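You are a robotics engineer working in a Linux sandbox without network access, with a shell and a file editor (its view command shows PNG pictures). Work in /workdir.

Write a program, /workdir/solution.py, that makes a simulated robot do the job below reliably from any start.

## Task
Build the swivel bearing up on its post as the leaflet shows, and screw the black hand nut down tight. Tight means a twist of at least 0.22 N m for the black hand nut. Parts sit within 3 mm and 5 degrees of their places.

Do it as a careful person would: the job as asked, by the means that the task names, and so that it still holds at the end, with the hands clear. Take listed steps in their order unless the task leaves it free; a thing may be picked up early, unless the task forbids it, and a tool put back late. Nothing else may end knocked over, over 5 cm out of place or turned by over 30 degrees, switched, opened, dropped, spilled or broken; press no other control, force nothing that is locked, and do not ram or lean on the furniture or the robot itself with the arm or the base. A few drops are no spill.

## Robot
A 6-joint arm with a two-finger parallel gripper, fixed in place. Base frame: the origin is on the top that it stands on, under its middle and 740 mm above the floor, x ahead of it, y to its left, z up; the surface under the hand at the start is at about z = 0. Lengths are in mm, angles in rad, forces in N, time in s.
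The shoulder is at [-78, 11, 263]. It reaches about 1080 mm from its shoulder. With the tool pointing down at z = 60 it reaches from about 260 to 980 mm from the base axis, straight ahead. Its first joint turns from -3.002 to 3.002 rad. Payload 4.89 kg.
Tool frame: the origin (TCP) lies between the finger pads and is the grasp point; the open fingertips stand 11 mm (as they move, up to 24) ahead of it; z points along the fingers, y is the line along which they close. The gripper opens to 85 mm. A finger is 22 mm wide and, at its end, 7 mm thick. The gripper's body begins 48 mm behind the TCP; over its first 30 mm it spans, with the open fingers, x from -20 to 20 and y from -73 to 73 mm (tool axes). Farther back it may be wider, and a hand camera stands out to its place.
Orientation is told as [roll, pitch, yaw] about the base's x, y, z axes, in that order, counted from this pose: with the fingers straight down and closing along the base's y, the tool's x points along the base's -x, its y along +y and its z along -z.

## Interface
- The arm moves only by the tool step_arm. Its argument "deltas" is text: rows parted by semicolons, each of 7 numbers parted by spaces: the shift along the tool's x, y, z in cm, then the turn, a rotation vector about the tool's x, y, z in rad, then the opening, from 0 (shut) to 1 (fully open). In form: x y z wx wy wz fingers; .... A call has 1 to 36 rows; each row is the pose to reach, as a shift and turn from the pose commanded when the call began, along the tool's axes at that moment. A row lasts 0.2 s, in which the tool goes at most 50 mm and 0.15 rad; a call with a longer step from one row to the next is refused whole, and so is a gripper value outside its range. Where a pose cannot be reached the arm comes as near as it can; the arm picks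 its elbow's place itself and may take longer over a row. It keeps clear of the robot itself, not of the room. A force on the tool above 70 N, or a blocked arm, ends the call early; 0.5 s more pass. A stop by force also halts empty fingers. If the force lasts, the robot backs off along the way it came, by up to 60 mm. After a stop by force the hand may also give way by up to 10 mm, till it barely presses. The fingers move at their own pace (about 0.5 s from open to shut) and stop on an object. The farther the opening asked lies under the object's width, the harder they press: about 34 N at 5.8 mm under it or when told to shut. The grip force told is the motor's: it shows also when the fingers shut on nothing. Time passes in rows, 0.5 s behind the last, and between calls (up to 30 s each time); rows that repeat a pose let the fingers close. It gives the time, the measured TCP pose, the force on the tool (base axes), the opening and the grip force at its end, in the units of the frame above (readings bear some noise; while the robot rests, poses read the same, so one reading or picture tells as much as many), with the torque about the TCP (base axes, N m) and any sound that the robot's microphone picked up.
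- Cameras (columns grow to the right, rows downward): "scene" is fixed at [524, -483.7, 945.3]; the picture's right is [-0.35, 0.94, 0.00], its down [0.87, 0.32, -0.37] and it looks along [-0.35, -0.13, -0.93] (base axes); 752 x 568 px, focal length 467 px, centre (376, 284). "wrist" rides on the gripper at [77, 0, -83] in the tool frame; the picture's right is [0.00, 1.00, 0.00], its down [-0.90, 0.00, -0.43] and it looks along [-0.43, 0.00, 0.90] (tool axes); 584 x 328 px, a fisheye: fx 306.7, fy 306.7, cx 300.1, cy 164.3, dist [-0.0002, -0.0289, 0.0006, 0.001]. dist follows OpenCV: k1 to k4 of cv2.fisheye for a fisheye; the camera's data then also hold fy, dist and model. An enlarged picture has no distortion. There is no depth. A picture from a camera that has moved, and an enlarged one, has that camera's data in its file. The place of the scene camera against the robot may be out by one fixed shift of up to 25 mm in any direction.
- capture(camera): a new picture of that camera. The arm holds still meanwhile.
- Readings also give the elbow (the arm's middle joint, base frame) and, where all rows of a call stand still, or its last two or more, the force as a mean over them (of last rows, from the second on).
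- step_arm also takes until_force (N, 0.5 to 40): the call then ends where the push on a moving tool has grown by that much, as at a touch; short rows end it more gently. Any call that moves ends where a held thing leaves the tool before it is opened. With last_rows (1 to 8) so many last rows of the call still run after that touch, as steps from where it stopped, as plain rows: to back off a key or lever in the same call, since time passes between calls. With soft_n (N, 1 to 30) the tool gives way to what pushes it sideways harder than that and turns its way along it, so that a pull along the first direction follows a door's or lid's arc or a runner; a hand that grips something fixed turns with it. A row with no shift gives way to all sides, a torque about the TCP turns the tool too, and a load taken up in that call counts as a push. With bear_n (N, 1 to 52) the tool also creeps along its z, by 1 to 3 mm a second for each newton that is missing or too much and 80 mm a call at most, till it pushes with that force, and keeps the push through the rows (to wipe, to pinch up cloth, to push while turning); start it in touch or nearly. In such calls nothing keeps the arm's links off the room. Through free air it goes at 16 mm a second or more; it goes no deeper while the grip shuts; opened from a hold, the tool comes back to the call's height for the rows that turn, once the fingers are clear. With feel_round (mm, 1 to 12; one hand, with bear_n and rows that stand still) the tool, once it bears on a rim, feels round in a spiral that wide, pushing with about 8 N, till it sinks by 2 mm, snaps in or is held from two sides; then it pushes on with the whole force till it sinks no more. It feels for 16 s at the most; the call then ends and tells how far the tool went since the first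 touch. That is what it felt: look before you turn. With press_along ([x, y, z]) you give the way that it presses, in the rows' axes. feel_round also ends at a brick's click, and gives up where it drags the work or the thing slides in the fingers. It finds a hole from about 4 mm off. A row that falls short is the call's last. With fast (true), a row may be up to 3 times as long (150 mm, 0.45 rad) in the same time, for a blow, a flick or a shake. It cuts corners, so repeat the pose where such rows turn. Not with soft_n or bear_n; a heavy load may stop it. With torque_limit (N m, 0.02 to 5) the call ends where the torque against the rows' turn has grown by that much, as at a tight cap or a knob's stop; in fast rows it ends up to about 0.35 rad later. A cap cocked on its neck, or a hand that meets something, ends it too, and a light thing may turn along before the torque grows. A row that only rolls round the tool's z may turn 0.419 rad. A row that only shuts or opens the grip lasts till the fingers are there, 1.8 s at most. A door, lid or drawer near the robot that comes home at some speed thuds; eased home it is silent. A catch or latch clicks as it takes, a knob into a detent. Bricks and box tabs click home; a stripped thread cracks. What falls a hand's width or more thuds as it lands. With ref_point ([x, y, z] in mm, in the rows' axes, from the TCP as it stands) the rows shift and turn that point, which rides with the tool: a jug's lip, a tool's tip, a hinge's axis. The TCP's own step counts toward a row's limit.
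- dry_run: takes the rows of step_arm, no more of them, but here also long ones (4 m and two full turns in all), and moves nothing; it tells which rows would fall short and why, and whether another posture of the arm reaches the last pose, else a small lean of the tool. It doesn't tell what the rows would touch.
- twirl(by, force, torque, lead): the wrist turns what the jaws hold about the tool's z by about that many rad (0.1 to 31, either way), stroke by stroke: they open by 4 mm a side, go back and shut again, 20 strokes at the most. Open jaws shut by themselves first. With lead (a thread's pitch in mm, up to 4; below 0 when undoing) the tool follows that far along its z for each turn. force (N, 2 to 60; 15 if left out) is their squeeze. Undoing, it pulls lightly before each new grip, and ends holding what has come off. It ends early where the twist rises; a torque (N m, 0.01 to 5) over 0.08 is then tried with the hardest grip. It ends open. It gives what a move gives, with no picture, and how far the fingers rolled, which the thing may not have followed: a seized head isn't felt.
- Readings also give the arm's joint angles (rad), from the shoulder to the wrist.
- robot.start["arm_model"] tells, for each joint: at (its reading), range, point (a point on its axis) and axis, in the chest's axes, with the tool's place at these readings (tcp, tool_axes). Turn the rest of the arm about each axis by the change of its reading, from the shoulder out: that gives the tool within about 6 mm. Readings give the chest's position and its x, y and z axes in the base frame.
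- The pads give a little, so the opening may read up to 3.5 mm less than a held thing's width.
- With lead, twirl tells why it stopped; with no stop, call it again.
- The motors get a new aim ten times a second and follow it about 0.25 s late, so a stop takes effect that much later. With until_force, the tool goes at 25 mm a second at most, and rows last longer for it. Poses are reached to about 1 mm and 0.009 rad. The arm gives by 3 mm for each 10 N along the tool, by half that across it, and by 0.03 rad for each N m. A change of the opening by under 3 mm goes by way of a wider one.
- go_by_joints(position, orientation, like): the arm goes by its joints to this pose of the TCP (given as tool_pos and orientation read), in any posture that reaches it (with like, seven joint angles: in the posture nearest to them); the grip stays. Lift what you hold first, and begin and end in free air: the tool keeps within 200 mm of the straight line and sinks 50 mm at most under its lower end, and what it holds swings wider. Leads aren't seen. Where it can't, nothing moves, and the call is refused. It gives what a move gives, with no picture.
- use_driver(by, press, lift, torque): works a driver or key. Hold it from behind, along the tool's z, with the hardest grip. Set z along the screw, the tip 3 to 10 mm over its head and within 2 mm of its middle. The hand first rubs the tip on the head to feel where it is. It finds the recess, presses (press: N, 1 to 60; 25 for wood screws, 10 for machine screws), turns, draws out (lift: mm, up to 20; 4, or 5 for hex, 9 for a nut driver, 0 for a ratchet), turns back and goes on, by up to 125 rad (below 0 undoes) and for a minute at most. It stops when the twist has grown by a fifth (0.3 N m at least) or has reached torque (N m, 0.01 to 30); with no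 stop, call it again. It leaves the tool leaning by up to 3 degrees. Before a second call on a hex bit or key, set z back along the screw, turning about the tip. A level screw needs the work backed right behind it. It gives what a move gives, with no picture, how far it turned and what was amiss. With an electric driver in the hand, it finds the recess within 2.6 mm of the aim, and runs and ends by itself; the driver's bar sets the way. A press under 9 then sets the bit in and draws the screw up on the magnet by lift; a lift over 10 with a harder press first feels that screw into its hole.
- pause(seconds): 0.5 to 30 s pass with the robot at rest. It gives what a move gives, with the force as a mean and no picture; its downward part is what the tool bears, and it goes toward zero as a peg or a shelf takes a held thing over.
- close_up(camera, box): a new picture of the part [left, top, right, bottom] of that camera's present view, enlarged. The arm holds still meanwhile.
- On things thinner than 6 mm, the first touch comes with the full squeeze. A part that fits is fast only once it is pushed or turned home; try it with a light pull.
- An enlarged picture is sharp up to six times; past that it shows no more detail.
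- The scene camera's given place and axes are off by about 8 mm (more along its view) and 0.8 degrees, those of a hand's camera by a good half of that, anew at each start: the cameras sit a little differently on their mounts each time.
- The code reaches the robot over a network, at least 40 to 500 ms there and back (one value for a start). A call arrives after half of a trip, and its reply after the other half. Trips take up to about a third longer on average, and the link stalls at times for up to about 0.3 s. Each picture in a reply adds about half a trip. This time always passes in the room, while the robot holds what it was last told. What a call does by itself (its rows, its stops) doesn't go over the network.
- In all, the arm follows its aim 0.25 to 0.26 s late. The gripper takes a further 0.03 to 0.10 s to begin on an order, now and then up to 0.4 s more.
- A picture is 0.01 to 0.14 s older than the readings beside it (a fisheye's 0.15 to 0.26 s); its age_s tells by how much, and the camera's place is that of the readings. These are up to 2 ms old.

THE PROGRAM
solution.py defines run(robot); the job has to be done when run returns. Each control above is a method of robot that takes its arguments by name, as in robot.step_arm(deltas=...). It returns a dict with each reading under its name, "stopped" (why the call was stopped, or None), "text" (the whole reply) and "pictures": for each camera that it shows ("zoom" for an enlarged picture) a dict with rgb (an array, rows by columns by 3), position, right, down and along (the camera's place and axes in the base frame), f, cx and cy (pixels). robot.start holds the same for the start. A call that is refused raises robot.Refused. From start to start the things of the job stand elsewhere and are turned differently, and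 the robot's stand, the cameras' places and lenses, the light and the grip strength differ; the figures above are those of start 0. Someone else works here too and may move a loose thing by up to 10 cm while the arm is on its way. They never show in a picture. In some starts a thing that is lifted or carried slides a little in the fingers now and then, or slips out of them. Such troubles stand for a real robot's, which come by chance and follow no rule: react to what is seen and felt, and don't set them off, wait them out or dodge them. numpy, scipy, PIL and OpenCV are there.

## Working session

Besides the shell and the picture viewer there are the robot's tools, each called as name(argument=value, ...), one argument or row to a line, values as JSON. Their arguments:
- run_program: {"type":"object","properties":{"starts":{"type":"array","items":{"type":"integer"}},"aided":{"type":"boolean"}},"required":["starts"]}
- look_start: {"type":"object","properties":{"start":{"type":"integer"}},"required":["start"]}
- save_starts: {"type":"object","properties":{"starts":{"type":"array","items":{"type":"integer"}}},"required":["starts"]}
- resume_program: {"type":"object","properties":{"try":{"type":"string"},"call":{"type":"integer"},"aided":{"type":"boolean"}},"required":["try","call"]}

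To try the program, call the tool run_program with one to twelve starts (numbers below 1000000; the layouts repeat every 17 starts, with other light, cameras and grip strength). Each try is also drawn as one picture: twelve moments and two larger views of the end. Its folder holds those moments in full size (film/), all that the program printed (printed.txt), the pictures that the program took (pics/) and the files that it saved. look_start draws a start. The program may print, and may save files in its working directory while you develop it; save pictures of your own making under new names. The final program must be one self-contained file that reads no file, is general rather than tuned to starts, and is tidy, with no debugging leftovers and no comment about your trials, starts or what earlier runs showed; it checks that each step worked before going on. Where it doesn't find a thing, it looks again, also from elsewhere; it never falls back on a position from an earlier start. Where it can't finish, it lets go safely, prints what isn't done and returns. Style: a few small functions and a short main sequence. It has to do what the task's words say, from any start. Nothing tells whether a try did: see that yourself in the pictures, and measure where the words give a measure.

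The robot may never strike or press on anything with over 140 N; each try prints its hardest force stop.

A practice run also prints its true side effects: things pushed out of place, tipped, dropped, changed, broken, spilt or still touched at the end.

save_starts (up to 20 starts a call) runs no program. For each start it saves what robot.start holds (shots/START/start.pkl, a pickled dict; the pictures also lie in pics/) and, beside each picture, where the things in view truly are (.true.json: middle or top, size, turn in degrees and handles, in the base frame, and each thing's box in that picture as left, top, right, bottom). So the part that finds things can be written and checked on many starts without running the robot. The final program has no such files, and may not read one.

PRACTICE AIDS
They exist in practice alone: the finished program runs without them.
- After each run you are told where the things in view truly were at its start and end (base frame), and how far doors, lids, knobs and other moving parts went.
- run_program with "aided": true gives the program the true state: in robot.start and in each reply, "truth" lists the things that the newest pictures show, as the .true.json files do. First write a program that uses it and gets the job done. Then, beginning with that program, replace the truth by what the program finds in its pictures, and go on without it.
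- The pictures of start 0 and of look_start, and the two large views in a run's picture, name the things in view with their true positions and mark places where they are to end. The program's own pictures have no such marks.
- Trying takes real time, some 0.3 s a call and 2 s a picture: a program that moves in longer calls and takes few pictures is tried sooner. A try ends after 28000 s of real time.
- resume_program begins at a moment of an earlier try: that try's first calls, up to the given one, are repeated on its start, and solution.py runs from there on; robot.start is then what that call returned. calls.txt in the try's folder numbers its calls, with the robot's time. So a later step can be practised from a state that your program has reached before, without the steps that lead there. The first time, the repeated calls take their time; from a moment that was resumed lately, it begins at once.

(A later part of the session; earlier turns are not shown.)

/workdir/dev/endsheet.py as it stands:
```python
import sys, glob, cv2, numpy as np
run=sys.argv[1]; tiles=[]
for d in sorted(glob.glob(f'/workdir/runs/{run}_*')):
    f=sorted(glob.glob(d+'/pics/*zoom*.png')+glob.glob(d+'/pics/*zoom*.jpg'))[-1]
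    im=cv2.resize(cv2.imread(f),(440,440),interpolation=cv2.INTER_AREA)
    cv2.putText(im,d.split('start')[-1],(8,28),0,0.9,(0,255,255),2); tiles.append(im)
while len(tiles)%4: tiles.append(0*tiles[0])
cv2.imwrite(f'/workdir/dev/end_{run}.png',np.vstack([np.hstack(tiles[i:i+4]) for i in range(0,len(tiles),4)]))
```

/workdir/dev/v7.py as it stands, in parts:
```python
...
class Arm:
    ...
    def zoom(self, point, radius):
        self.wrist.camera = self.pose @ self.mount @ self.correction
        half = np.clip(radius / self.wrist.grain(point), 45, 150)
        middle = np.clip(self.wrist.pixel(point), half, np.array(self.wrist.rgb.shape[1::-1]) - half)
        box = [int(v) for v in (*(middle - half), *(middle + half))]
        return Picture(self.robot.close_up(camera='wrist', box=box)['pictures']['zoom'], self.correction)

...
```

run_program(
  starts=[3033,3034,3035,3036,3037,3038,3039,3040,3041,3042,3043,3044],
)

```text
start 3033: the program ran to its end; ended at 645 s after 248 calls; force stops 0; side effects: none; picture: runs/070_start3033/film.png
truly, at the start (base frame, mm): steel bearing race middle [415.0, 16.0, 4.0], turned 46.0 degrees; brass ball cage middle [245.0, -18.0, 15.0], turned 173.0 degrees; steel bearing race middle [481.0, -244.0, 15.0], turned -160.0 degrees; white lower bush middle [264.0, -204.0, 21.0], turned -119.0 degrees; brown swivel hub middle [647.0, -110.0, 39.0], turned 155.0 degrees; blue upper bush middle [157.0, -239.0, 23.0], turned -145.0 degrees; wide top washer middle [640.0, -195.0, 22.0], turned 0.0 degrees; black hand nut middle [375.0, -209.0, 19.0], turned -165.0 degrees; swivel post middle [420.0, -110.0, 79.0], turned -180.0 degrees; swivel job board middle [420.0, -145.0, 13.0], turned -180.0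 degrees; swivel leaflet middle [489.0, -399.0, 133.0], turned -178.0 degrees
truly, at the end (base frame, mm): steel bearing race middle [420.0, -110.0, 45.0], turned 28.0 degrees; brass ball cage middle [420.0, -111.0, 53.0], turned 111.0 degrees; steel bearing race middle [420.0, -111.0, 62.0], turned -159.0 degrees; white lower bush middle [420.0, -111.0, 76.0], turned -85.0 degrees; brown swivel hub middle [420.0, -110.0, 98.0], turned 140.0 degrees; blue upper bush middle [420.0, -111.0, 122.0], turned -89.0 degrees; wide top washer middle [419.0, -111.0, 135.0], turned -5.0 degrees; black hand nut middle [420.0, -110.0, 145.0], turned -152.0 degrees; swivel post middle [420.0, -110.0, 79.0], turned 180.0 degrees; swivel job board middle [420.0, -145.0, 13.0], turned 180.0 degrees; swivel leaflet middle [489.0, -399.0, 133.0], turned -178.0 degrees
The nut bore a steady twist of 0.42 N m.
The bearing is built and the nut is tight.

start 3034: the program ran to its end; ended at 739 s after 290 calls; force stops 0; side effects: none; picture: runs/070_start3034/film.png
truly, at the start (base frame, mm): steel bearing race middle [551.0, 23.0, 4.0], turned 120.0 degrees; brass ball cage middle [326.0, -103.0, 16.0], turned -22.0 degrees; steel bearing race middle [755.0, -194.0, 15.0], turned -112.0 degrees; white lower bush middle [489.0, -62.0, 18.0], turned 103.0 degrees; brown swivel hub middle [523.0, -271.0, 39.0], turned -69.0 degrees; blue upper bush middle [402.0, -310.0, 23.0], turned 143.0 degrees; wide top washer middle [690.0, -245.0, 22.0], turned 0.0 degrees; black hand nut middle [278.0, -259.0, 19.0], turned -61.0 degrees; swivel leaflet middle [406.0, -483.0, 133.0], turned -180.0 degrees; swivel job board middle [470.0, -195.0, 13.0], turned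 180.0 degrees; swivel post middle [470.0, -160.0, 79.0], turned 180.0 degrees
truly, at the end (base frame, mm): steel bearing race middle [470.0, -160.0, 62.0], turned 98.0 degrees; brass ball cage middle [470.0, -160.0, 53.0], turned -115.0 degrees; steel bearing race middle [470.0, -159.0, 45.0], turned -115.0 degrees; white lower bush middle [470.0, -160.0, 76.0], turned -98.0 degrees; brown swivel hub middle [470.0, -160.0, 98.0], turned -70.0 degrees; blue upper bush middle [470.0, -160.0, 122.0], turned 158.0 degrees; wide top washer middle [470.0, -161.0, 135.0], turned -4.0 degrees; black hand nut middle [470.0, -160.0, 145.0], turned -19.0 degrees; swivel post middle [470.0, -160.0, 79.0], turned 180.0 degrees; swivel job board middle [470.0, -195.0, 13.0], turned -180.0 degrees; swivel leaflet middle [406.0, -483.0, 133.0], turned -180.0 degrees
The brass ball cage slipped from the fingers.
The white lower bush was not gripped; looking again.
The brown hub was not gripped; looking again.
The nut bore a steady twist of 0.42 N m.
The bearing is built and the nut is tight.

start 3035: the program ran to its end; ended at 789 s after 299 calls; force stops 0; side effects: none; picture: runs/070_start3035/film.png
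truly, at the start (base frame, mm): steel bearing race middle [697.0, -103.0, 15.0], turned 129.0 degrees; brass ball cage middle [386.0, -220.0, 16.0], turned 91.0 degrees; steel bearing race middle [582.0, -13.0, 13.0], turned -87.0 degrees; white lower bush middle [426.0, -12.0, 18.0], turned 103.0 degrees; brown swivel hub middle [713.0, -183.0, 39.0], turned -53.0 degrees; blue upper bush middle [251.0, -143.0, 23.0], turned -68.0 degrees; wide top washer middle [640.0, -195.0, 22.0], turned 0.0 degrees; black hand nut middle [483.0, -212.0, 19.0], turned 3.0 degrees; swivel post middle [420.0, -110.0, 79.0], turned 180.0 degrees; swivel job board middle [420.0, -145.0, 13.0], turned 180.0 degrees
truly, at the end (base frame, mm): steel bearing race middle [420.0, -110.0, 45.0], turned 120.0 degrees; brass ball cage middle [420.0, -110.0, 53.0], turned 110.0 degrees; steel bearing race middle [420.0, -110.0, 62.0], turned -130.0 degrees; white lower bush middle [420.0, -110.0, 76.0], turned 59.0 degrees; brown swivel hub middle [420.0, -110.0, 98.0], turned -65.0 degrees; blue upper bush middle [420.0, -110.0, 122.0], turned -57.0 degrees; wide top washer middle [420.0, -111.0, 135.0], turned 0.0 degrees; black hand nut middle [420.0, -110.0, 145.0], turned 13.0 degrees; swivel post middle [420.0, -110.0, 79.0], turned 180.0 degrees; swivel job board middle [420.0, -145.0, 13.0], turned 180.0 degrees; swivel leaflet middle [348.0, -406.0, 133.0], turned -179.0 degrees
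The steel race slipped from the fingers.
The white lower bush was not gripped; looking again.
The brown hub slipped from the fingers.
The nut bore a steady twist of 0.46 N m.
The bearing is built and the nut is tight.

start 3036: the program ran to its end; ended at 854 s after 295 calls; force stops 0; side effects: none; picture: runs/070_start3036/film.png
truly, at the start (base frame, mm): steel bearing race middle [688.0, -61.0, 4.0], turned -170.0 degrees; brass ball cage middle [271.0, -11.0, 5.0], turned 24.0 degrees; steel bearing race middle [717.0, -356.0, 15.0], turned 139.0 degrees; white lower bush middle [390.0, -311.0, 21.0], turned -70.0 degrees; brown swivel hub middle [572.0, -266.0, 39.0], turned -89.0 degrees; blue upper bush middle [220.0, -369.0, 23.0], turned 173.0 degrees; wide top washer middle [640.0, -295.0, 22.0], turned 0.0 degrees; black hand nut middle [299.0, -275.0, 19.0], turned 158.0 degrees; swivel leaflet middle [355.0, -528.0, 133.0], turned 179.0 degrees
truly, at the end (base frame, mm): steel bearing race middle [420.0, -210.0, 45.0], turned 154.0 degrees; brass ball cage middle [420.0, -210.0, 53.0], turned 28.0 degrees; steel bearing race middle [420.0, -210.0, 62.0], turned 124.0 degrees; white lower bush middle [420.0, -210.0, 76.0], turned -54.0 degrees; brown swivel hub middle [420.0, -210.0, 98.0], turned -94.0 degrees; blue upper bush middle [420.0, -210.0, 122.0], turned -146.0 degrees; wide top washer middle [420.0, -211.0, 135.0], turned -5.0 degrees; black hand nut middle [420.0, -210.0, 145.0], turned -179.0 degrees; swivel post middle [420.0, -210.0, 79.0], turned -180.0 degrees; swivel job board middle [420.0, -245.0, 13.0], turned 180.0 degrees; swivel leaflet middle [355.0, -528.0, 133.0], turned 179.0 degrees
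The white lower bush slipped from the fingers.
The nut bore a steady twist of 0.45 N m.
The bearing is built and the nut is tight.

start 3037: the program ran to its end; ended at 806 s after 299 calls; force stops 0; side effects: none; picture: runs/070_start3037/film.png
truly, at the start (base frame, mm): steel bearing race middle [543.0, -255.0, 15.0], turned 86.0 degrees; brass ball cage middle [134.0, -268.0, 16.0], turned 53.0 degrees; steel bearing race middle [547.0, -174.0, 15.0], turned 113.0 degrees; white lower bush middle [411.0, -235.0, 21.0], turned 154.0 degrees; brown swivel hub middle [626.0, 8.0, 28.0], turned 30.0 degrees; blue upper bush middle [341.0, 13.0, 12.0], turned -26.0 degrees; wide top washer middle [640.0, -195.0, 22.0], turned 0.0 degrees; black hand nut middle [304.0, -275.0, 17.0], turned -87.0 degrees; swivel leaflet middle [460.0, -414.0, 133.0], turned 179.0 degrees; swivel post middle [420.0, -110.0, 79.0], turned 180.0 degrees; swivel job board middle [420.0, -145.0, 13.0], turned 180.0 degrees
truly, at the end (base frame, mm): steel bearing race middle [420.0, -110.0, 45.0], turned 89.0 degrees; brass ball cage middle [420.0, -110.0, 53.0], turned 119.0 degrees; steel bearing race middle [420.0, -110.0, 62.0], turned 108.0 degrees; brown swivel hub middle [419.0, -110.0, 98.0], turned 15.0 degrees; blue upper bush middle [420.0, -110.0, 122.0], turned -50.0 degrees; wide top washer middle [420.0, -111.0, 135.0], turned -6.0 degrees; black hand nut middle [420.0, -110.0, 145.0], turned -25.0 degrees; swivel post middle [420.0, -110.0, 79.0], turned 180.0 degrees; swivel job board middle [420.0, -145.0, 13.0], turned 180.0 degrees; swivel leaflet middle [460.0, -414.0, 133.0], turned 179.0 degrees
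The brown hub was not gripped; looking again.
Setting the black hand nut down for a better grip.
The black hand nut slipped from the fingers.
The nut bore a steady twist of 0.38 N m.
The bearing is built and the nut is tight.

start 3038: the program ran to its end; ended at 641 s after 254 calls; force stops 0; side effects: none; picture: runs/070_start3038/film.png
truly, at the start (base frame, mm): steel bearing race middle [782.0, -242.0, 11.0], turned -95.0 degrees; brass ball cage middle [453.0, -307.0, 16.0], turned -8.0 degrees; steel bearing race middle [641.0, -121.0, 15.0], turned 148.0 degrees; white lower bush middle [162.0, -330.0, 18.0], turned -15.0 degrees; brown swivel hub middle [349.0, -362.0, 39.0], turned -162.0 degrees; blue upper bush middle [254.0, -365.0, 23.0], turned 52.0 degrees; wide top washer middle [690.0, -295.0, 22.0], turned 0.0 degrees; black hand nut middle [333.0, -276.0, 19.0], turned -4.0 degrees; swivel leaflet middle [556.0, -515.0, 133.0], turned 177.0 degrees
truly, at the end (base frame, mm): steel bearing race middle [470.0, -210.0, 45.0], turned -132.0 degrees; brass ball cage middle [470.0, -210.0, 53.0], turned 6.0 degrees; steel bearing race middle [470.0, -210.0, 62.0], turned 130.0 degrees; white lower bush middle [470.0, -210.0, 76.0], turned 61.0 degrees; brown swivel hub middle [471.0, -210.0, 98.0], turned -134.0 degrees; blue upper bush middle [470.0, -210.0, 122.0], turned 83.0 degrees; wide top washer middle [471.0, -211.0, 135.0], turned -2.0 degrees; black hand nut middle [470.0, -210.0, 145.0], turned 12.0 degrees; swivel post middle [470.0, -210.0, 79.0], turned -180.0 degrees; swivel job board middle [470.0, -245.0, 13.0], turned 180.0 degrees; swivel leaflet middle [556.0, -515.0, 133.0], turned 177.0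 degrees
The nut bore a steady twist of 0.40 N m.
The bearing is built and the nut is tight.

start 3039: the program ran to its end; ended at 640 s after 261 calls; force stops 0; side effects: none; picture: runs/070_start3039/film.png
truly, at the start (base frame, mm): steel bearing race middle [741.0, -64.0, 13.0], turned -29.0 degrees; brass ball cage middle [332.0, -323.0, 15.0], turned 178.0 degrees; steel bearing race middle [577.0, 6.0, 4.0], turned 137.0 degrees; white lower bush middle [332.0, -63.0, 19.0], turned 52.0 degrees; brown swivel hub middle [491.0, -36.0, 28.0], turned 156.0 degrees; blue upper bush middle [212.0, -313.0, 23.0], turned 131.0 degrees; wide top washer middle [690.0, -245.0, 22.0], turned 0.0 degrees; black hand nut middle [466.0, -275.0, 19.0], turned -166.0 degrees; swivel post middle [470.0, -160.0, 79.0], turned 180.0 degrees; swivel job board middle [470.0, -195.0, 13.0], turned 180.0 degrees
truly, at the end (base frame, mm): steel bearing race middle [470.0, -160.0, 62.0], turned -61.0 degrees; brass ball cage middle [470.0, -160.0, 53.0], turned -156.0 degrees; steel bearing race middle [470.0, -160.0, 45.0], turned 103.0 degrees; white lower bush middle [470.0, -160.0, 76.0], turned 24.0 degrees; brown swivel hub middle [470.0, -161.0, 98.0], turned 137.0 degrees; blue upper bush middle [470.0, -160.0, 122.0], turned 178.0 degrees; wide top washer middle [470.0, -160.0, 135.0], turned -3.0 degrees; black hand nut middle [470.0, -160.0, 145.0], turned -142.0 degrees; swivel post middle [470.0, -160.0, 79.0], turned 180.0 degrees; swivel job board middle [470.0, -195.0, 13.0], turned 180.0 degrees; swivel leaflet middle [492.0, -477.0, 133.0], turned -178.0 degrees
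The nut bore a steady twist of 0.45 N m.
The bearing is built and the nut is tight.

start 3040: the program ran to its end; ended at 644 s after 243 calls; force stops 0; side effects: none; picture: runs/070_start3040/film.png
truly, at the start (base frame, mm): steel bearing race middle [744.0, -174.0, 15.0], turned -64.0 degrees; brass ball cage middle [307.0, -309.0, 16.0], turned 168.0 degrees; steel bearing race middle [695.0, -269.0, 15.0], turned 64.0 degrees; white lower bush middle [286.0, -161.0, 18.0], turned -16.0 degrees; brown swivel hub middle [422.0, -372.0, 39.0], turned 46.0 degrees; blue upper bush middle [639.0, -414.0, 23.0], turned -87.0 degrees; wide top washer middle [690.0, -345.0, 22.0], turned 0.0 degrees; black hand nut middle [218.0, -389.0, 19.0], turned -117.0 degrees; swivel post middle [470.0, -260.0, 79.0], turned -180.0 degrees; swivel job board middle [470.0, -295.0, 13.0], turned -180.0 degrees; swivel leaflet middle [444.0, -560.0, 133.0], turned 178.0 degrees
truly, at the end (base frame, mm): steel bearing race middle [470.0, -260.0, 62.0], turned -95.0 degrees; brass ball cage middle [470.0, -260.0, 53.0], turned -170.0 degrees; steel bearing race middle [470.0, -259.0, 45.0], turned 46.0 degrees; white lower bush middle [470.0, -260.0, 76.0], turned -75.0 degrees; brown swivel hub middle [470.0, -260.0, 98.0], turned 66.0 degrees; blue upper bush middle [470.0, -260.0, 122.0], turned -86.0 degrees; wide top washer middle [470.0, -259.0, 135.0], turned 4.0 degrees; black hand nut middle [470.0, -260.0, 145.0], turned -73.0 degrees; swivel post middle [470.0, -260.0, 79.0], turned -180.0 degrees; swivel job board middle [470.0, -295.0, 13.0], turned -180.0 degrees; swivel leaflet middle [444.0, -560.0, 133.0], turned 178.0 degrees
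The nut bore a steady twist of 0.43 N m.
The bearing is built and the nut is tight.

start 3041: the program ran to its end; ended at 617 s after 244 calls; force stops 0; side effects: none; picture: runs/070_start3041/film.png
truly, at the start (base frame, mm): steel bearing race middle [756.0, -279.0, 15.0], turned -154.0 degrees; brass ball cage middle [168.0, -304.0, 15.0], turned -84.0 degrees; steel bearing race middle [685.0, -60.0, 12.0], turned 170.0 degrees; white lower bush middle [432.0, -49.0, 10.0], turned 47.0 degrees; brown swivel hub middle [758.0, -197.0, 39.0], turned -54.0 degrees; blue upper bush middle [505.0, -265.0, 23.0], turned 155.0 degrees; wide top washer middle [690.0, -245.0, 22.0], turned 0.0 degrees; black hand nut middle [333.0, -316.0, 19.0], turned 2.0 degrees; swivel post middle [470.0, -160.0, 79.0], turned 180.0 degrees; swivel job board middle [470.0, -195.0, 13.0], turned 180.0 degrees; swivel leaflet middle [602.0, -475.0, 133.0], turned 178.0 degrees
truly, at the end (base frame, mm): steel bearing race middle [470.0, -160.0, 45.0], turned -166.0 degrees; brass ball cage middle [470.0, -160.0, 53.0], turned -16.0 degrees; steel bearing race middle [470.0, -160.0, 62.0], turned 137.0 degrees; white lower bush middle [470.0, -160.0, 76.0], turned 24.0 degrees; brown swivel hub middle [470.0, -160.0, 98.0], turned -66.0 degrees; blue upper bush middle [470.0, -160.0, 122.0], turned 161.0 degrees; wide top washer middle [471.0, -160.0, 135.0], turned -2.0 degrees; black hand nut middle [470.0, -160.0, 145.0], turned 24.0 degrees; swivel post middle [470.0, -160.0, 79.0], turned 180.0 degrees; swivel job board middle [470.0, -195.0, 13.0], turned 180.0 degrees; swivel leaflet middle [602.0, -475.0, 133.0], turned 178.0 degrees
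The nut bore a steady twist of 0.48 N m.
The bearing is built and the nut is tight.

start 3042: the program ran to its end; ended at 749 s after 274 calls; force stops 0; side effects: none; picture: runs/070_start3042/film.png
truly, at the start (base frame, mm): steel bearing race middle [704.0, -268.0, 15.0], turned -137.0 degrees; brass ball cage middle [432.0, -93.0, 5.0], turned -97.0 degrees; steel bearing race middle [515.0, -370.0, 15.0], turned 83.0 degrees; white lower bush middle [423.0, -407.0, 21.0], turned -1.0 degrees; brown swivel hub middle [820.0, -468.0, 22.0], turned -177.0 degrees; blue upper bush middle [321.0, -361.0, 23.0], turned -111.0 degrees; wide top washer middle [690.0, -345.0, 22.0], turned 0.0 degrees; black hand nut middle [273.0, -295.0, 19.0], turned 106.0 degrees; swivel leaflet middle [458.0, -565.0, 133.0], turned 175.0 degrees; swivel post middle [470.0, -260.0, 79.0], turned -180.0 degrees; swivel job board middle [470.0, -295.0, 13.0], turned -180.0 degrees
truly, at the end (base frame, mm): steel bearing race middle [470.0, -260.0, 62.0], turned -158.0 degrees; brass ball cage middle [470.0, -260.0, 53.0], turned -110.0 degrees; steel bearing race middle [470.0, -260.0, 45.0], turned 80.0 degrees; white lower bush middle [470.0, -260.0, 76.0], turned 17.0 degrees; brown swivel hub middle [470.0, -260.0, 98.0], turned 93.0 degrees; blue upper bush middle [470.0, -260.0, 122.0], turned -102.0 degrees; wide top washer middle [470.0, -260.0, 135.0], turned -10.0 degrees; black hand nut middle [470.0, -260.0, 145.0], turned 142.0 degrees; swivel post middle [470.0, -260.0, 79.0], turned -180.0 degrees; swivel job board middle [470.0, -295.0, 13.0], turned 180.0 degrees; swivel leaflet middle [458.0, -565.0, 133.0], turned 175.0 degrees
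The brown hub was not gripped; looking again.
The blue upper bush was not gripped; looking again.
The nut bore a steady twist of 0.38 N m.
The bearing is built and the nut is tight.

start 3043: the simulator could not run this start; take another

start 3044: the program ran to its end; ended at 721 s after 279 calls; force stops 0; side effects: none; picture: runs/070_start3044/film.png
truly, at the start (base frame, mm): steel bearing race middle [779.0, -195.0, 12.0], turned 68.0 degrees; brass ball cage middle [362.0, -385.0, 16.0], turned -4.0 degrees; steel bearing race middle [443.0, -380.0, 15.0], turned -119.0 degrees; white lower bush middle [334.0, -316.0, 21.0], turned -115.0 degrees; brown swivel hub middle [584.0, -205.0, 39.0], turned 19.0 degrees; blue upper bush middle [620.0, -349.0, 23.0], turned -142.0 degrees; wide top washer middle [690.0, -345.0, 22.0], turned 0.0 degrees; black hand nut middle [256.0, -406.0, 19.0], turned -120.0 degrees; swivel leaflet middle [552.0, -550.0, 133.0], turned -180.0 degrees; swivel job board middle [470.0, -295.0, 13.0], turned -180.0 degrees; swivel post middle [470.0, -260.0, 79.0], turned -180.0 degrees
truly, at the end (base frame, mm): steel bearing race middle [470.0, -260.0, 45.0], turned 33.0 degrees; brass ball cage middle [469.0, -260.0, 53.0], turned 18.0 degrees; steel bearing race middle [470.0, -260.0, 62.0], turned -124.0 degrees; white lower bush middle [470.0, -260.0, 76.0], turned -98.0 degrees; brown swivel hub middle [470.0, -260.0, 98.0], turned 0.0 degrees; blue upper bush middle [470.0, -260.0, 122.0], turned -148.0 degrees; wide top washer middle [469.0, -260.0, 135.0], turned -4.0 degrees; black hand nut middle [470.0, -260.0, 145.0], turned -87.0 degrees; swivel post middle [470.0, -260.0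, 79.0], turned 180.0 degrees; swivel job board middle [470.0, -295.0, 13.0], turned 180.0 degrees; swivel leaflet middle [552.0, -550.0, 133.0], turned -180.0 degrees
The steel race was not gripped; looking again.
The steel race was not gripped; looking again.
The black hand nut slipped from the fingers.
The nut bore a steady twist of 0.45 N m.
The bearing is built and the nut is tight.
```

```bash
cd /workdir; python dev/endsheet.py 070; python - <<'E'
from PIL import Image, ImageDraw
import glob
fs=sorted(glob.glob('runs/070_start3037/pics/*zoom.png'))[20:]
W=Image.new('RGB',(8*190,(len(fs)+7)//8*190))
for i,f in enumerate(fs):
    im=Image.open(f).convert('RGB'); im.thumbnail((190,190)); ImageDraw.Draw(im).text((3,3),str(i+20),fill='red'); W.paste(im,(i%8*190,i//8*190))
W.save('dev/s3037.png')
E
cmp solution.py dev/v7.py && cmp solution.py runs/070_start3044/solution.py && echo same
```

```text
same
```

View /workdir/dev/end_070.png

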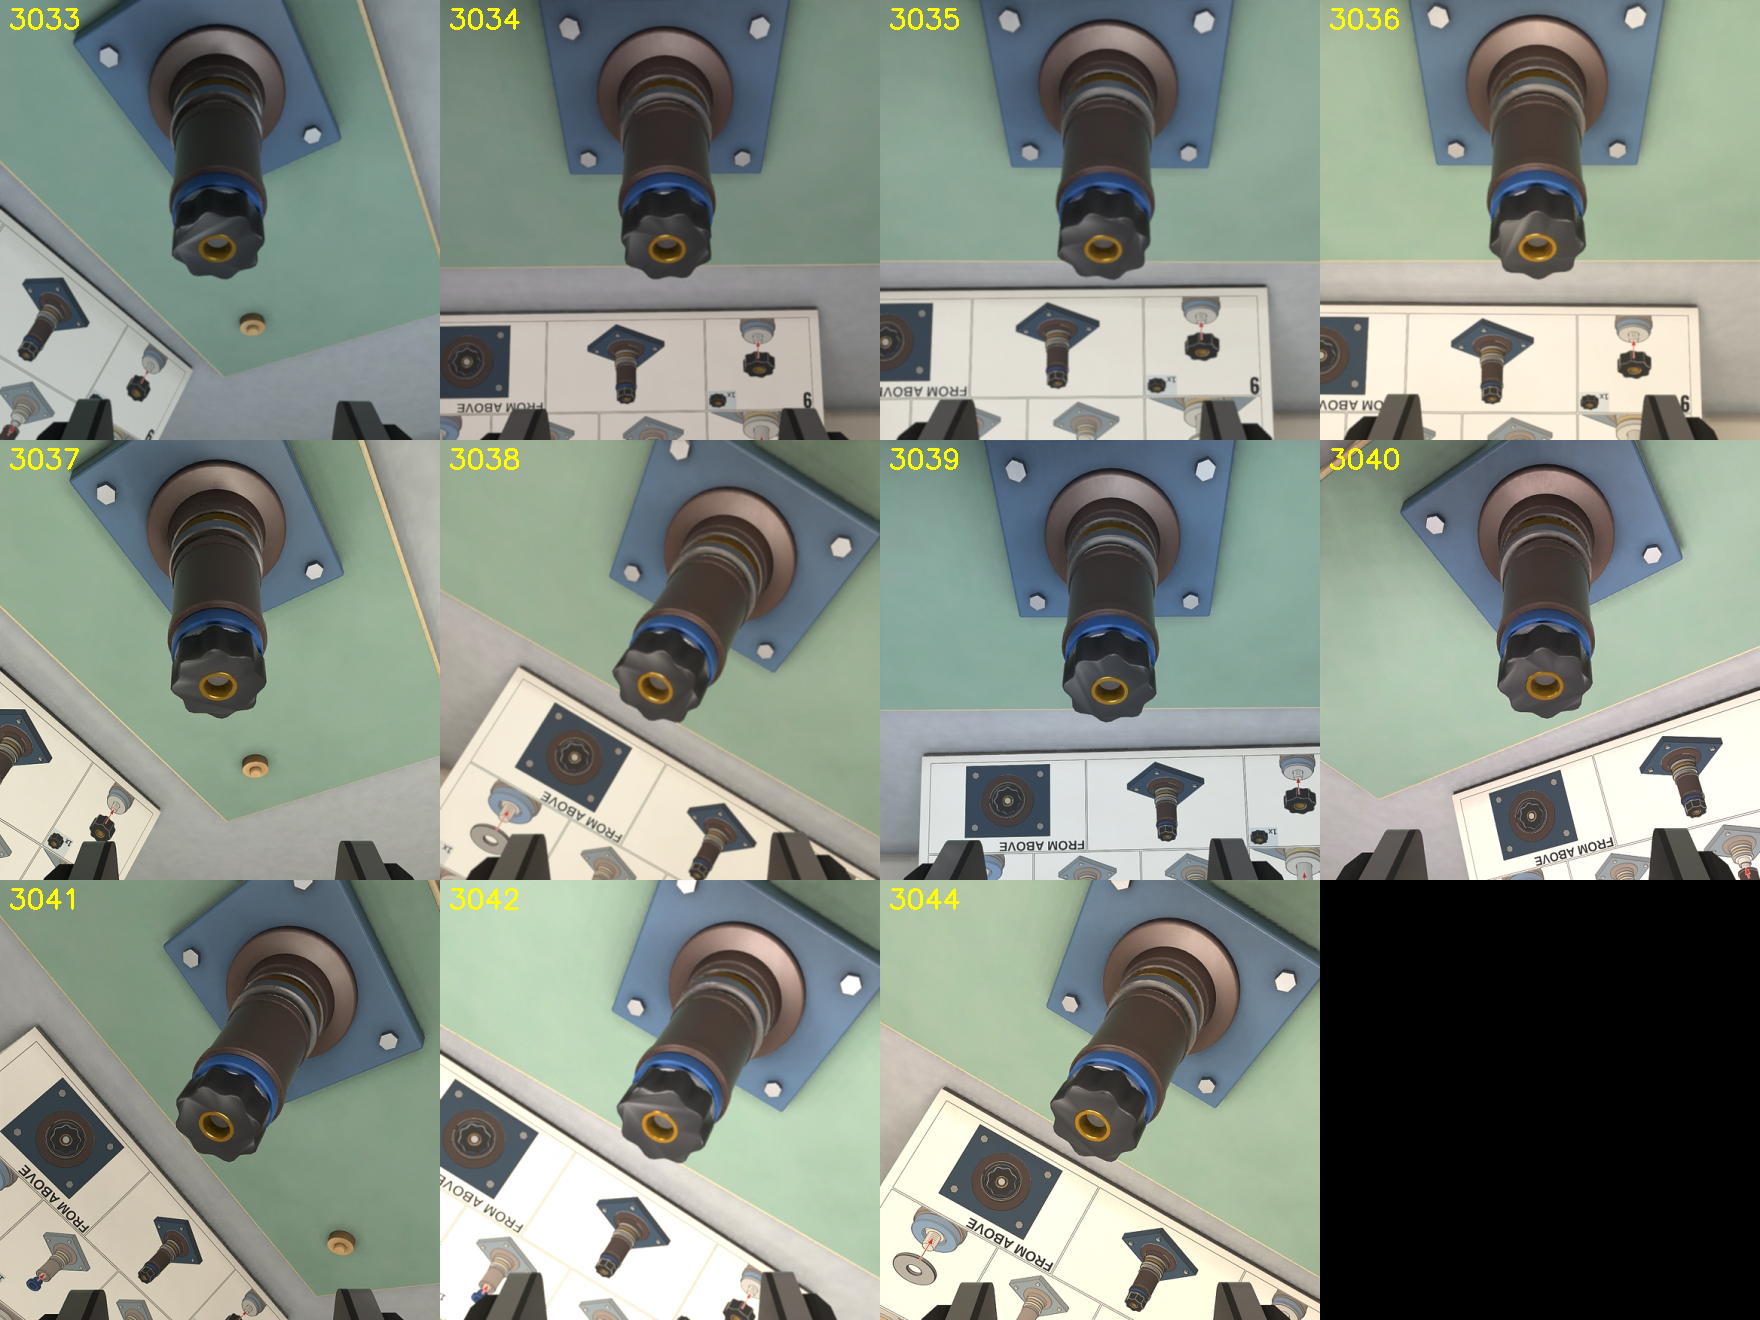

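View /workdir/dev/s3037.png

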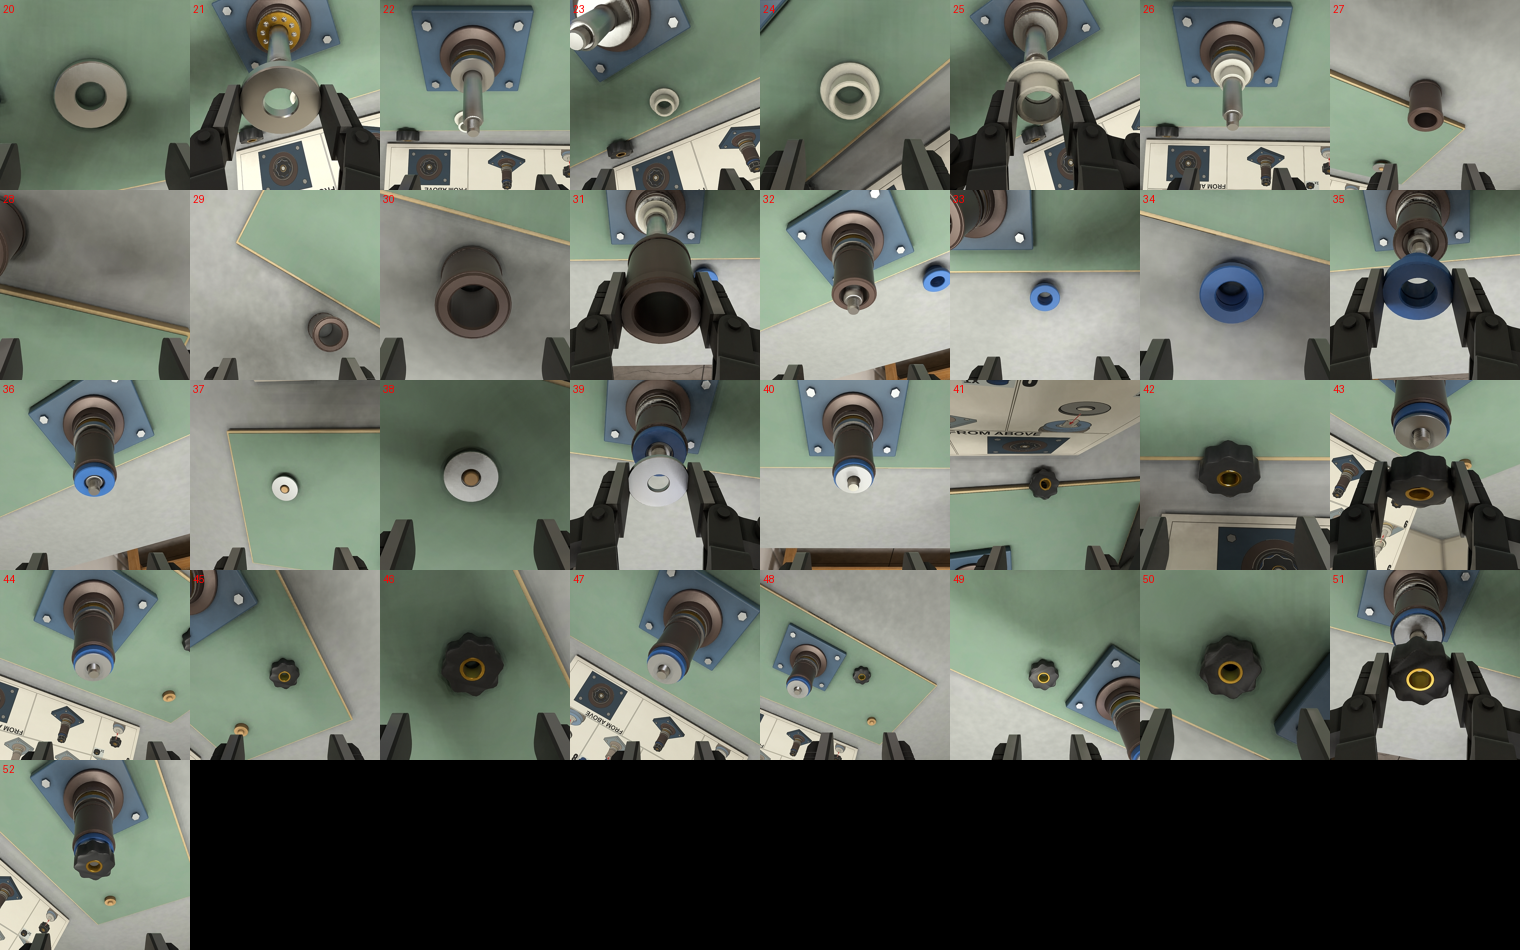

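run_program(
  starts=[3060,3045,3048,3049],
)

```text
start 3060: the program ran to its end; ended at 703 s after 240 calls; force stops 0; side effects: none; picture: runs/071_start3060/film.png
truly, at the start (base frame, mm): steel bearing race middle [95.0, -598.0, 15.0], turned 144.0 degrees; brass ball cage middle [285.0, -576.0, 16.0], turned 73.0 degrees; steel bearing race middle [389.0, -608.0, 11.0], turned 161.0 degrees; white lower bush middle [-136.0, -436.0, 21.0], turned 5.0 degrees; brown swivel hub middle [186.0, -857.0, 22.0], turned 135.0 degrees; blue upper bush middle [-70.0, -480.0, 23.0], turned -63.0 degrees; wide top washer middle [244.0, -732.0, 22.0], turned -45.0 degrees; black hand nut middle [35.0, -562.0, 19.0], turned 118.0 degrees; swivel post middle [149.0, -516.0, 79.0], turned 135.0 degrees
truly, at the end (base frame, mm): steel bearing race middle [149.0, -516.0, 45.0], turned 144.0 degrees; brass ball cage middle [149.0, -516.0, 53.0], turned 60.0 degrees; steel bearing race middle [149.0, -516.0, 62.0], turned 132.0 degrees; white lower bush middle [149.0, -516.0, 76.0], turned 50.0 degrees; brown swivel hub middle [149.0, -516.0, 98.0], turned -47.0 degrees; blue upper bush middle [149.0, -516.0, 122.0], turned -36.0 degrees; wide top washer middle [149.0, -516.0, 135.0], turned -51.0 degrees; black hand nut middle [149.0, -516.0, 145.0], turned 134.0 degrees; swivel post middle [149.0, -516.0, 79.0], turned 135.0 degrees; swivel job board middle [124.0, -541.0, 13.0], turned 135.0 degrees; swivel leaflet middle [-128.0, -673.0, 133.0], turned 130.0 degrees
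The nut bore a steady twist of 0.42 N m.
The bearing is built and the nut is tight.

start 3045: the program ran to its end; ended at 738 s after 303 calls; force stops 0; side effects: none; picture: runs/071_start3045/film.png
truly, at the start (base frame, mm): steel bearing race middle [429.0, -237.0, 15.0], turned 57.0 degrees; brass ball cage middle [230.0, -246.0, 16.0], turned -82.0 degrees; steel bearing race middle [739.0, -273.0, 14.0], turned 12.0 degrees; white lower bush middle [312.0, -216.0, 21.0], turned 19.0 degrees; brown swivel hub middle [652.0, 12.0, 28.0], turned 72.0 degrees; blue upper bush middle [545.0, -200.0, 23.0], turned -177.0 degrees; wide top washer middle [690.0, -195.0, 22.0], turned 0.0 degrees; black hand nut middle [364.0, -6.0, 14.0], turned -140.0 degrees; swivel leaflet middle [438.0, -423.0, 133.0], turned 179.0 degrees; swivel job board middle [470.0, -145.0, 13.0], turned -180.0 degrees; swivel post middle [470.0, -110.0, 79.0], turned -180.0 degrees
truly, at the end (base frame, mm): steel bearing race middle [470.0, -110.0, 45.0], turned 83.0 degrees; brass ball cage middle [470.0, -110.0, 53.0], turned -28.0 degrees; steel bearing race middle [470.0, -111.0, 62.0], turned 18.0 degrees; white lower bush middle [470.0, -111.0, 76.0], turned 75.0 degrees; brown swivel hub middle [470.0, -111.0, 98.0], turned -158.0 degrees; blue upper bush middle [470.0, -111.0, 122.0], turned 176.0 degrees; wide top washer middle [470.0, -111.0, 135.0], turned 1.0 degrees; black hand nut middle [470.0, -110.0, 145.0], turned -153.0 degrees; swivel post middle [470.0, -110.0, 79.0], turned 180.0 degrees; swivel job board middle [470.0, -145.0, 13.0], turned 180.0 degrees; swivel leaflet middle [438.0, -423.0, 133.0], turned 179.0 degrees
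The steel race slipped from the fingers.
The white lower bush slipped from the fingers.
The brown hub slipped from the fingers.
The nut bore a steady twist of 0.50 N m.
The bearing is built and the nut is tight.

start 3048: the program ran to its end; ended at 964 s after 379 calls; force stops 0; side effects: none; picture: runs/071_start3048/film.png
truly, at the start (base frame, mm): steel bearing race middle [665.0, -172.0, 15.0], turned -75.0 degrees; brass ball cage middle [205.0, -162.0, 16.0], turned 86.0 degrees; steel bearing race middle [494.0, -233.0, 15.0], turned -31.0 degrees; white lower bush middle [185.0, -89.0, 10.0], turned -169.0 degrees; brown swivel hub middle [376.0, -93.0, 33.0], turned -152.0 degrees; blue upper bush middle [93.0, -332.0, 23.0], turned -118.0 degrees; wide top washer middle [590.0, -295.0, 22.0], turned 0.0 degrees; black hand nut middle [384.0, -375.0, 17.0], turned -112.0 degrees; swivel leaflet middle [445.0, -524.0, 133.0], turned -179.0 degrees; swivel post middle [370.0, -210.0, 79.0], turned -180.0 degrees; swivel job board middle [370.0, -245.0, 13.0], turned -180.0 degrees
truly, at the end (base frame, mm): steel bearing race middle [370.0, -210.0, 62.0], turned -116.0 degrees; brass ball cage middle [370.0, -210.0, 53.0], turned 103.0 degrees; steel bearing race middle [370.0, -210.0, 45.0], turned -37.0 degrees; white lower bush middle [370.0, -210.0, 76.0], turned -171.0 degrees; brown swivel hub middle [370.0, -210.0, 98.0], turned -178.0 degrees; blue upper bush middle [370.0, -210.0, 122.0], turned -58.0 degrees; wide top washer middle [370.0, -210.0, 135.0], turned -25.0 degrees; black hand nut middle [370.0, -210.0, 145.0], turned 10.0 degrees; swivel post middle [370.0, -210.0, 79.0], turned -180.0 degrees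; swivel job board middle [370.0, -245.0, 13.0], turned 180.0 degrees; swivel leaflet middle [445.0, -524.0, 133.0], turned -179.0 degrees
The brass ball cage slipped from the fingers.
The steel race slipped from the fingers.
The blue upper bush slipped from the fingers.
The black hand nut slipped from the fingers.
Setting the black hand nut down for a better grip.
Setting the black hand nut down for a better grip.
The nut bore a steady twist of 0.41 N m.
The bearing is built and the nut is tight.

start 3049: the program ran to its end; ended at 1148 s after 407 calls; force stops 0; side effects: none; picture: runs/071_start3049/film.png
truly, at the start (base frame, mm): steel bearing race middle [416.0, -396.0, 15.0], turned -66.0 degrees; brass ball cage middle [184.0, -220.0, 16.0], turned -129.0 degrees; steel bearing race middle [599.0, -162.0, 12.0], turned 153.0 degrees; white lower bush middle [191.0, -146.0, 10.0], turned 173.0 degrees; brown swivel hub middle [731.0, -229.0, 21.0], turned -90.0 degrees; blue upper bush middle [294.0, -370.0, 23.0], turned -89.0 degrees; wide top washer middle [590.0, -345.0, 22.0], turned 0.0 degrees; black hand nut middle [185.0, -357.0, 19.0], turned 87.0 degrees; swivel post middle [370.0, -260.0, 79.0], turned 180.0 degrees; swivel job board middle [370.0, -295.0, 13.0], turned 180.0 degrees
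truly, at the end (base frame, mm): steel bearing race middle [370.0, -260.0, 45.0], turned -64.0 degrees; brass ball cage middle [370.0, -260.0, 53.0], turned -90.0 degrees; steel bearing race middle [370.0, -260.0, 62.0], turned 117.0 degrees; white lower bush middle [370.0, -260.0, 76.0], turned -134.0 degrees; brown swivel hub middle [370.0, -260.0, 98.0], turned 166.0 degrees; blue upper bush middle [370.0, -260.0, 122.0], turned 102.0 degrees; wide top washer middle [371.0, -260.0, 135.0], turned -16.0 degrees; black hand nut middle [370.0, -260.0, 145.0], turned 20.0 degrees; swivel post middle [370.0, -260.0, 79.0], turned -180.0 degrees; swivel job board middle [370.0, -295.0, 13.0], turned 180.0 degrees; swivel leaflet middle [346.0, -566.0, 133.0], turned 178.0 degrees
The brass ball cage was not gripped; looking again.
The blue upper bush slipped from the fingers.
Setting the blue upper bush down for a better grip.
Setting the blue upper bush down for a better grip.
The black hand nut slipped from the fingers.
Setting the black hand nut down for a better grip.
Setting the black hand nut down for a better grip.
The nut bore a steady twist of 0.39 N m.
The bearing is built and the nut is tight.
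```

```bash
cd /workdir; cmp solution.py runs/071_start3049/solution.py && echo same; for w in slipped "not gripped" "better grip"; do echo "$w: $(cat runs/07[01]_*/printed.txt | grep -c "$w") in $(grep -l "$w" runs/07[01]_*/printed.txt | wc -l)"; done; grep -h twist runs/07[01]_*/printed.txt | sort | sed -n '1p;$p'
```

```text
same
slipped: 15 in 8
not gripped: 9 in 6
better grip: 7 in 3
The nut bore a steady twist of 0.38 N m.
The nut bore a steady twist of 0.50 N m.
```

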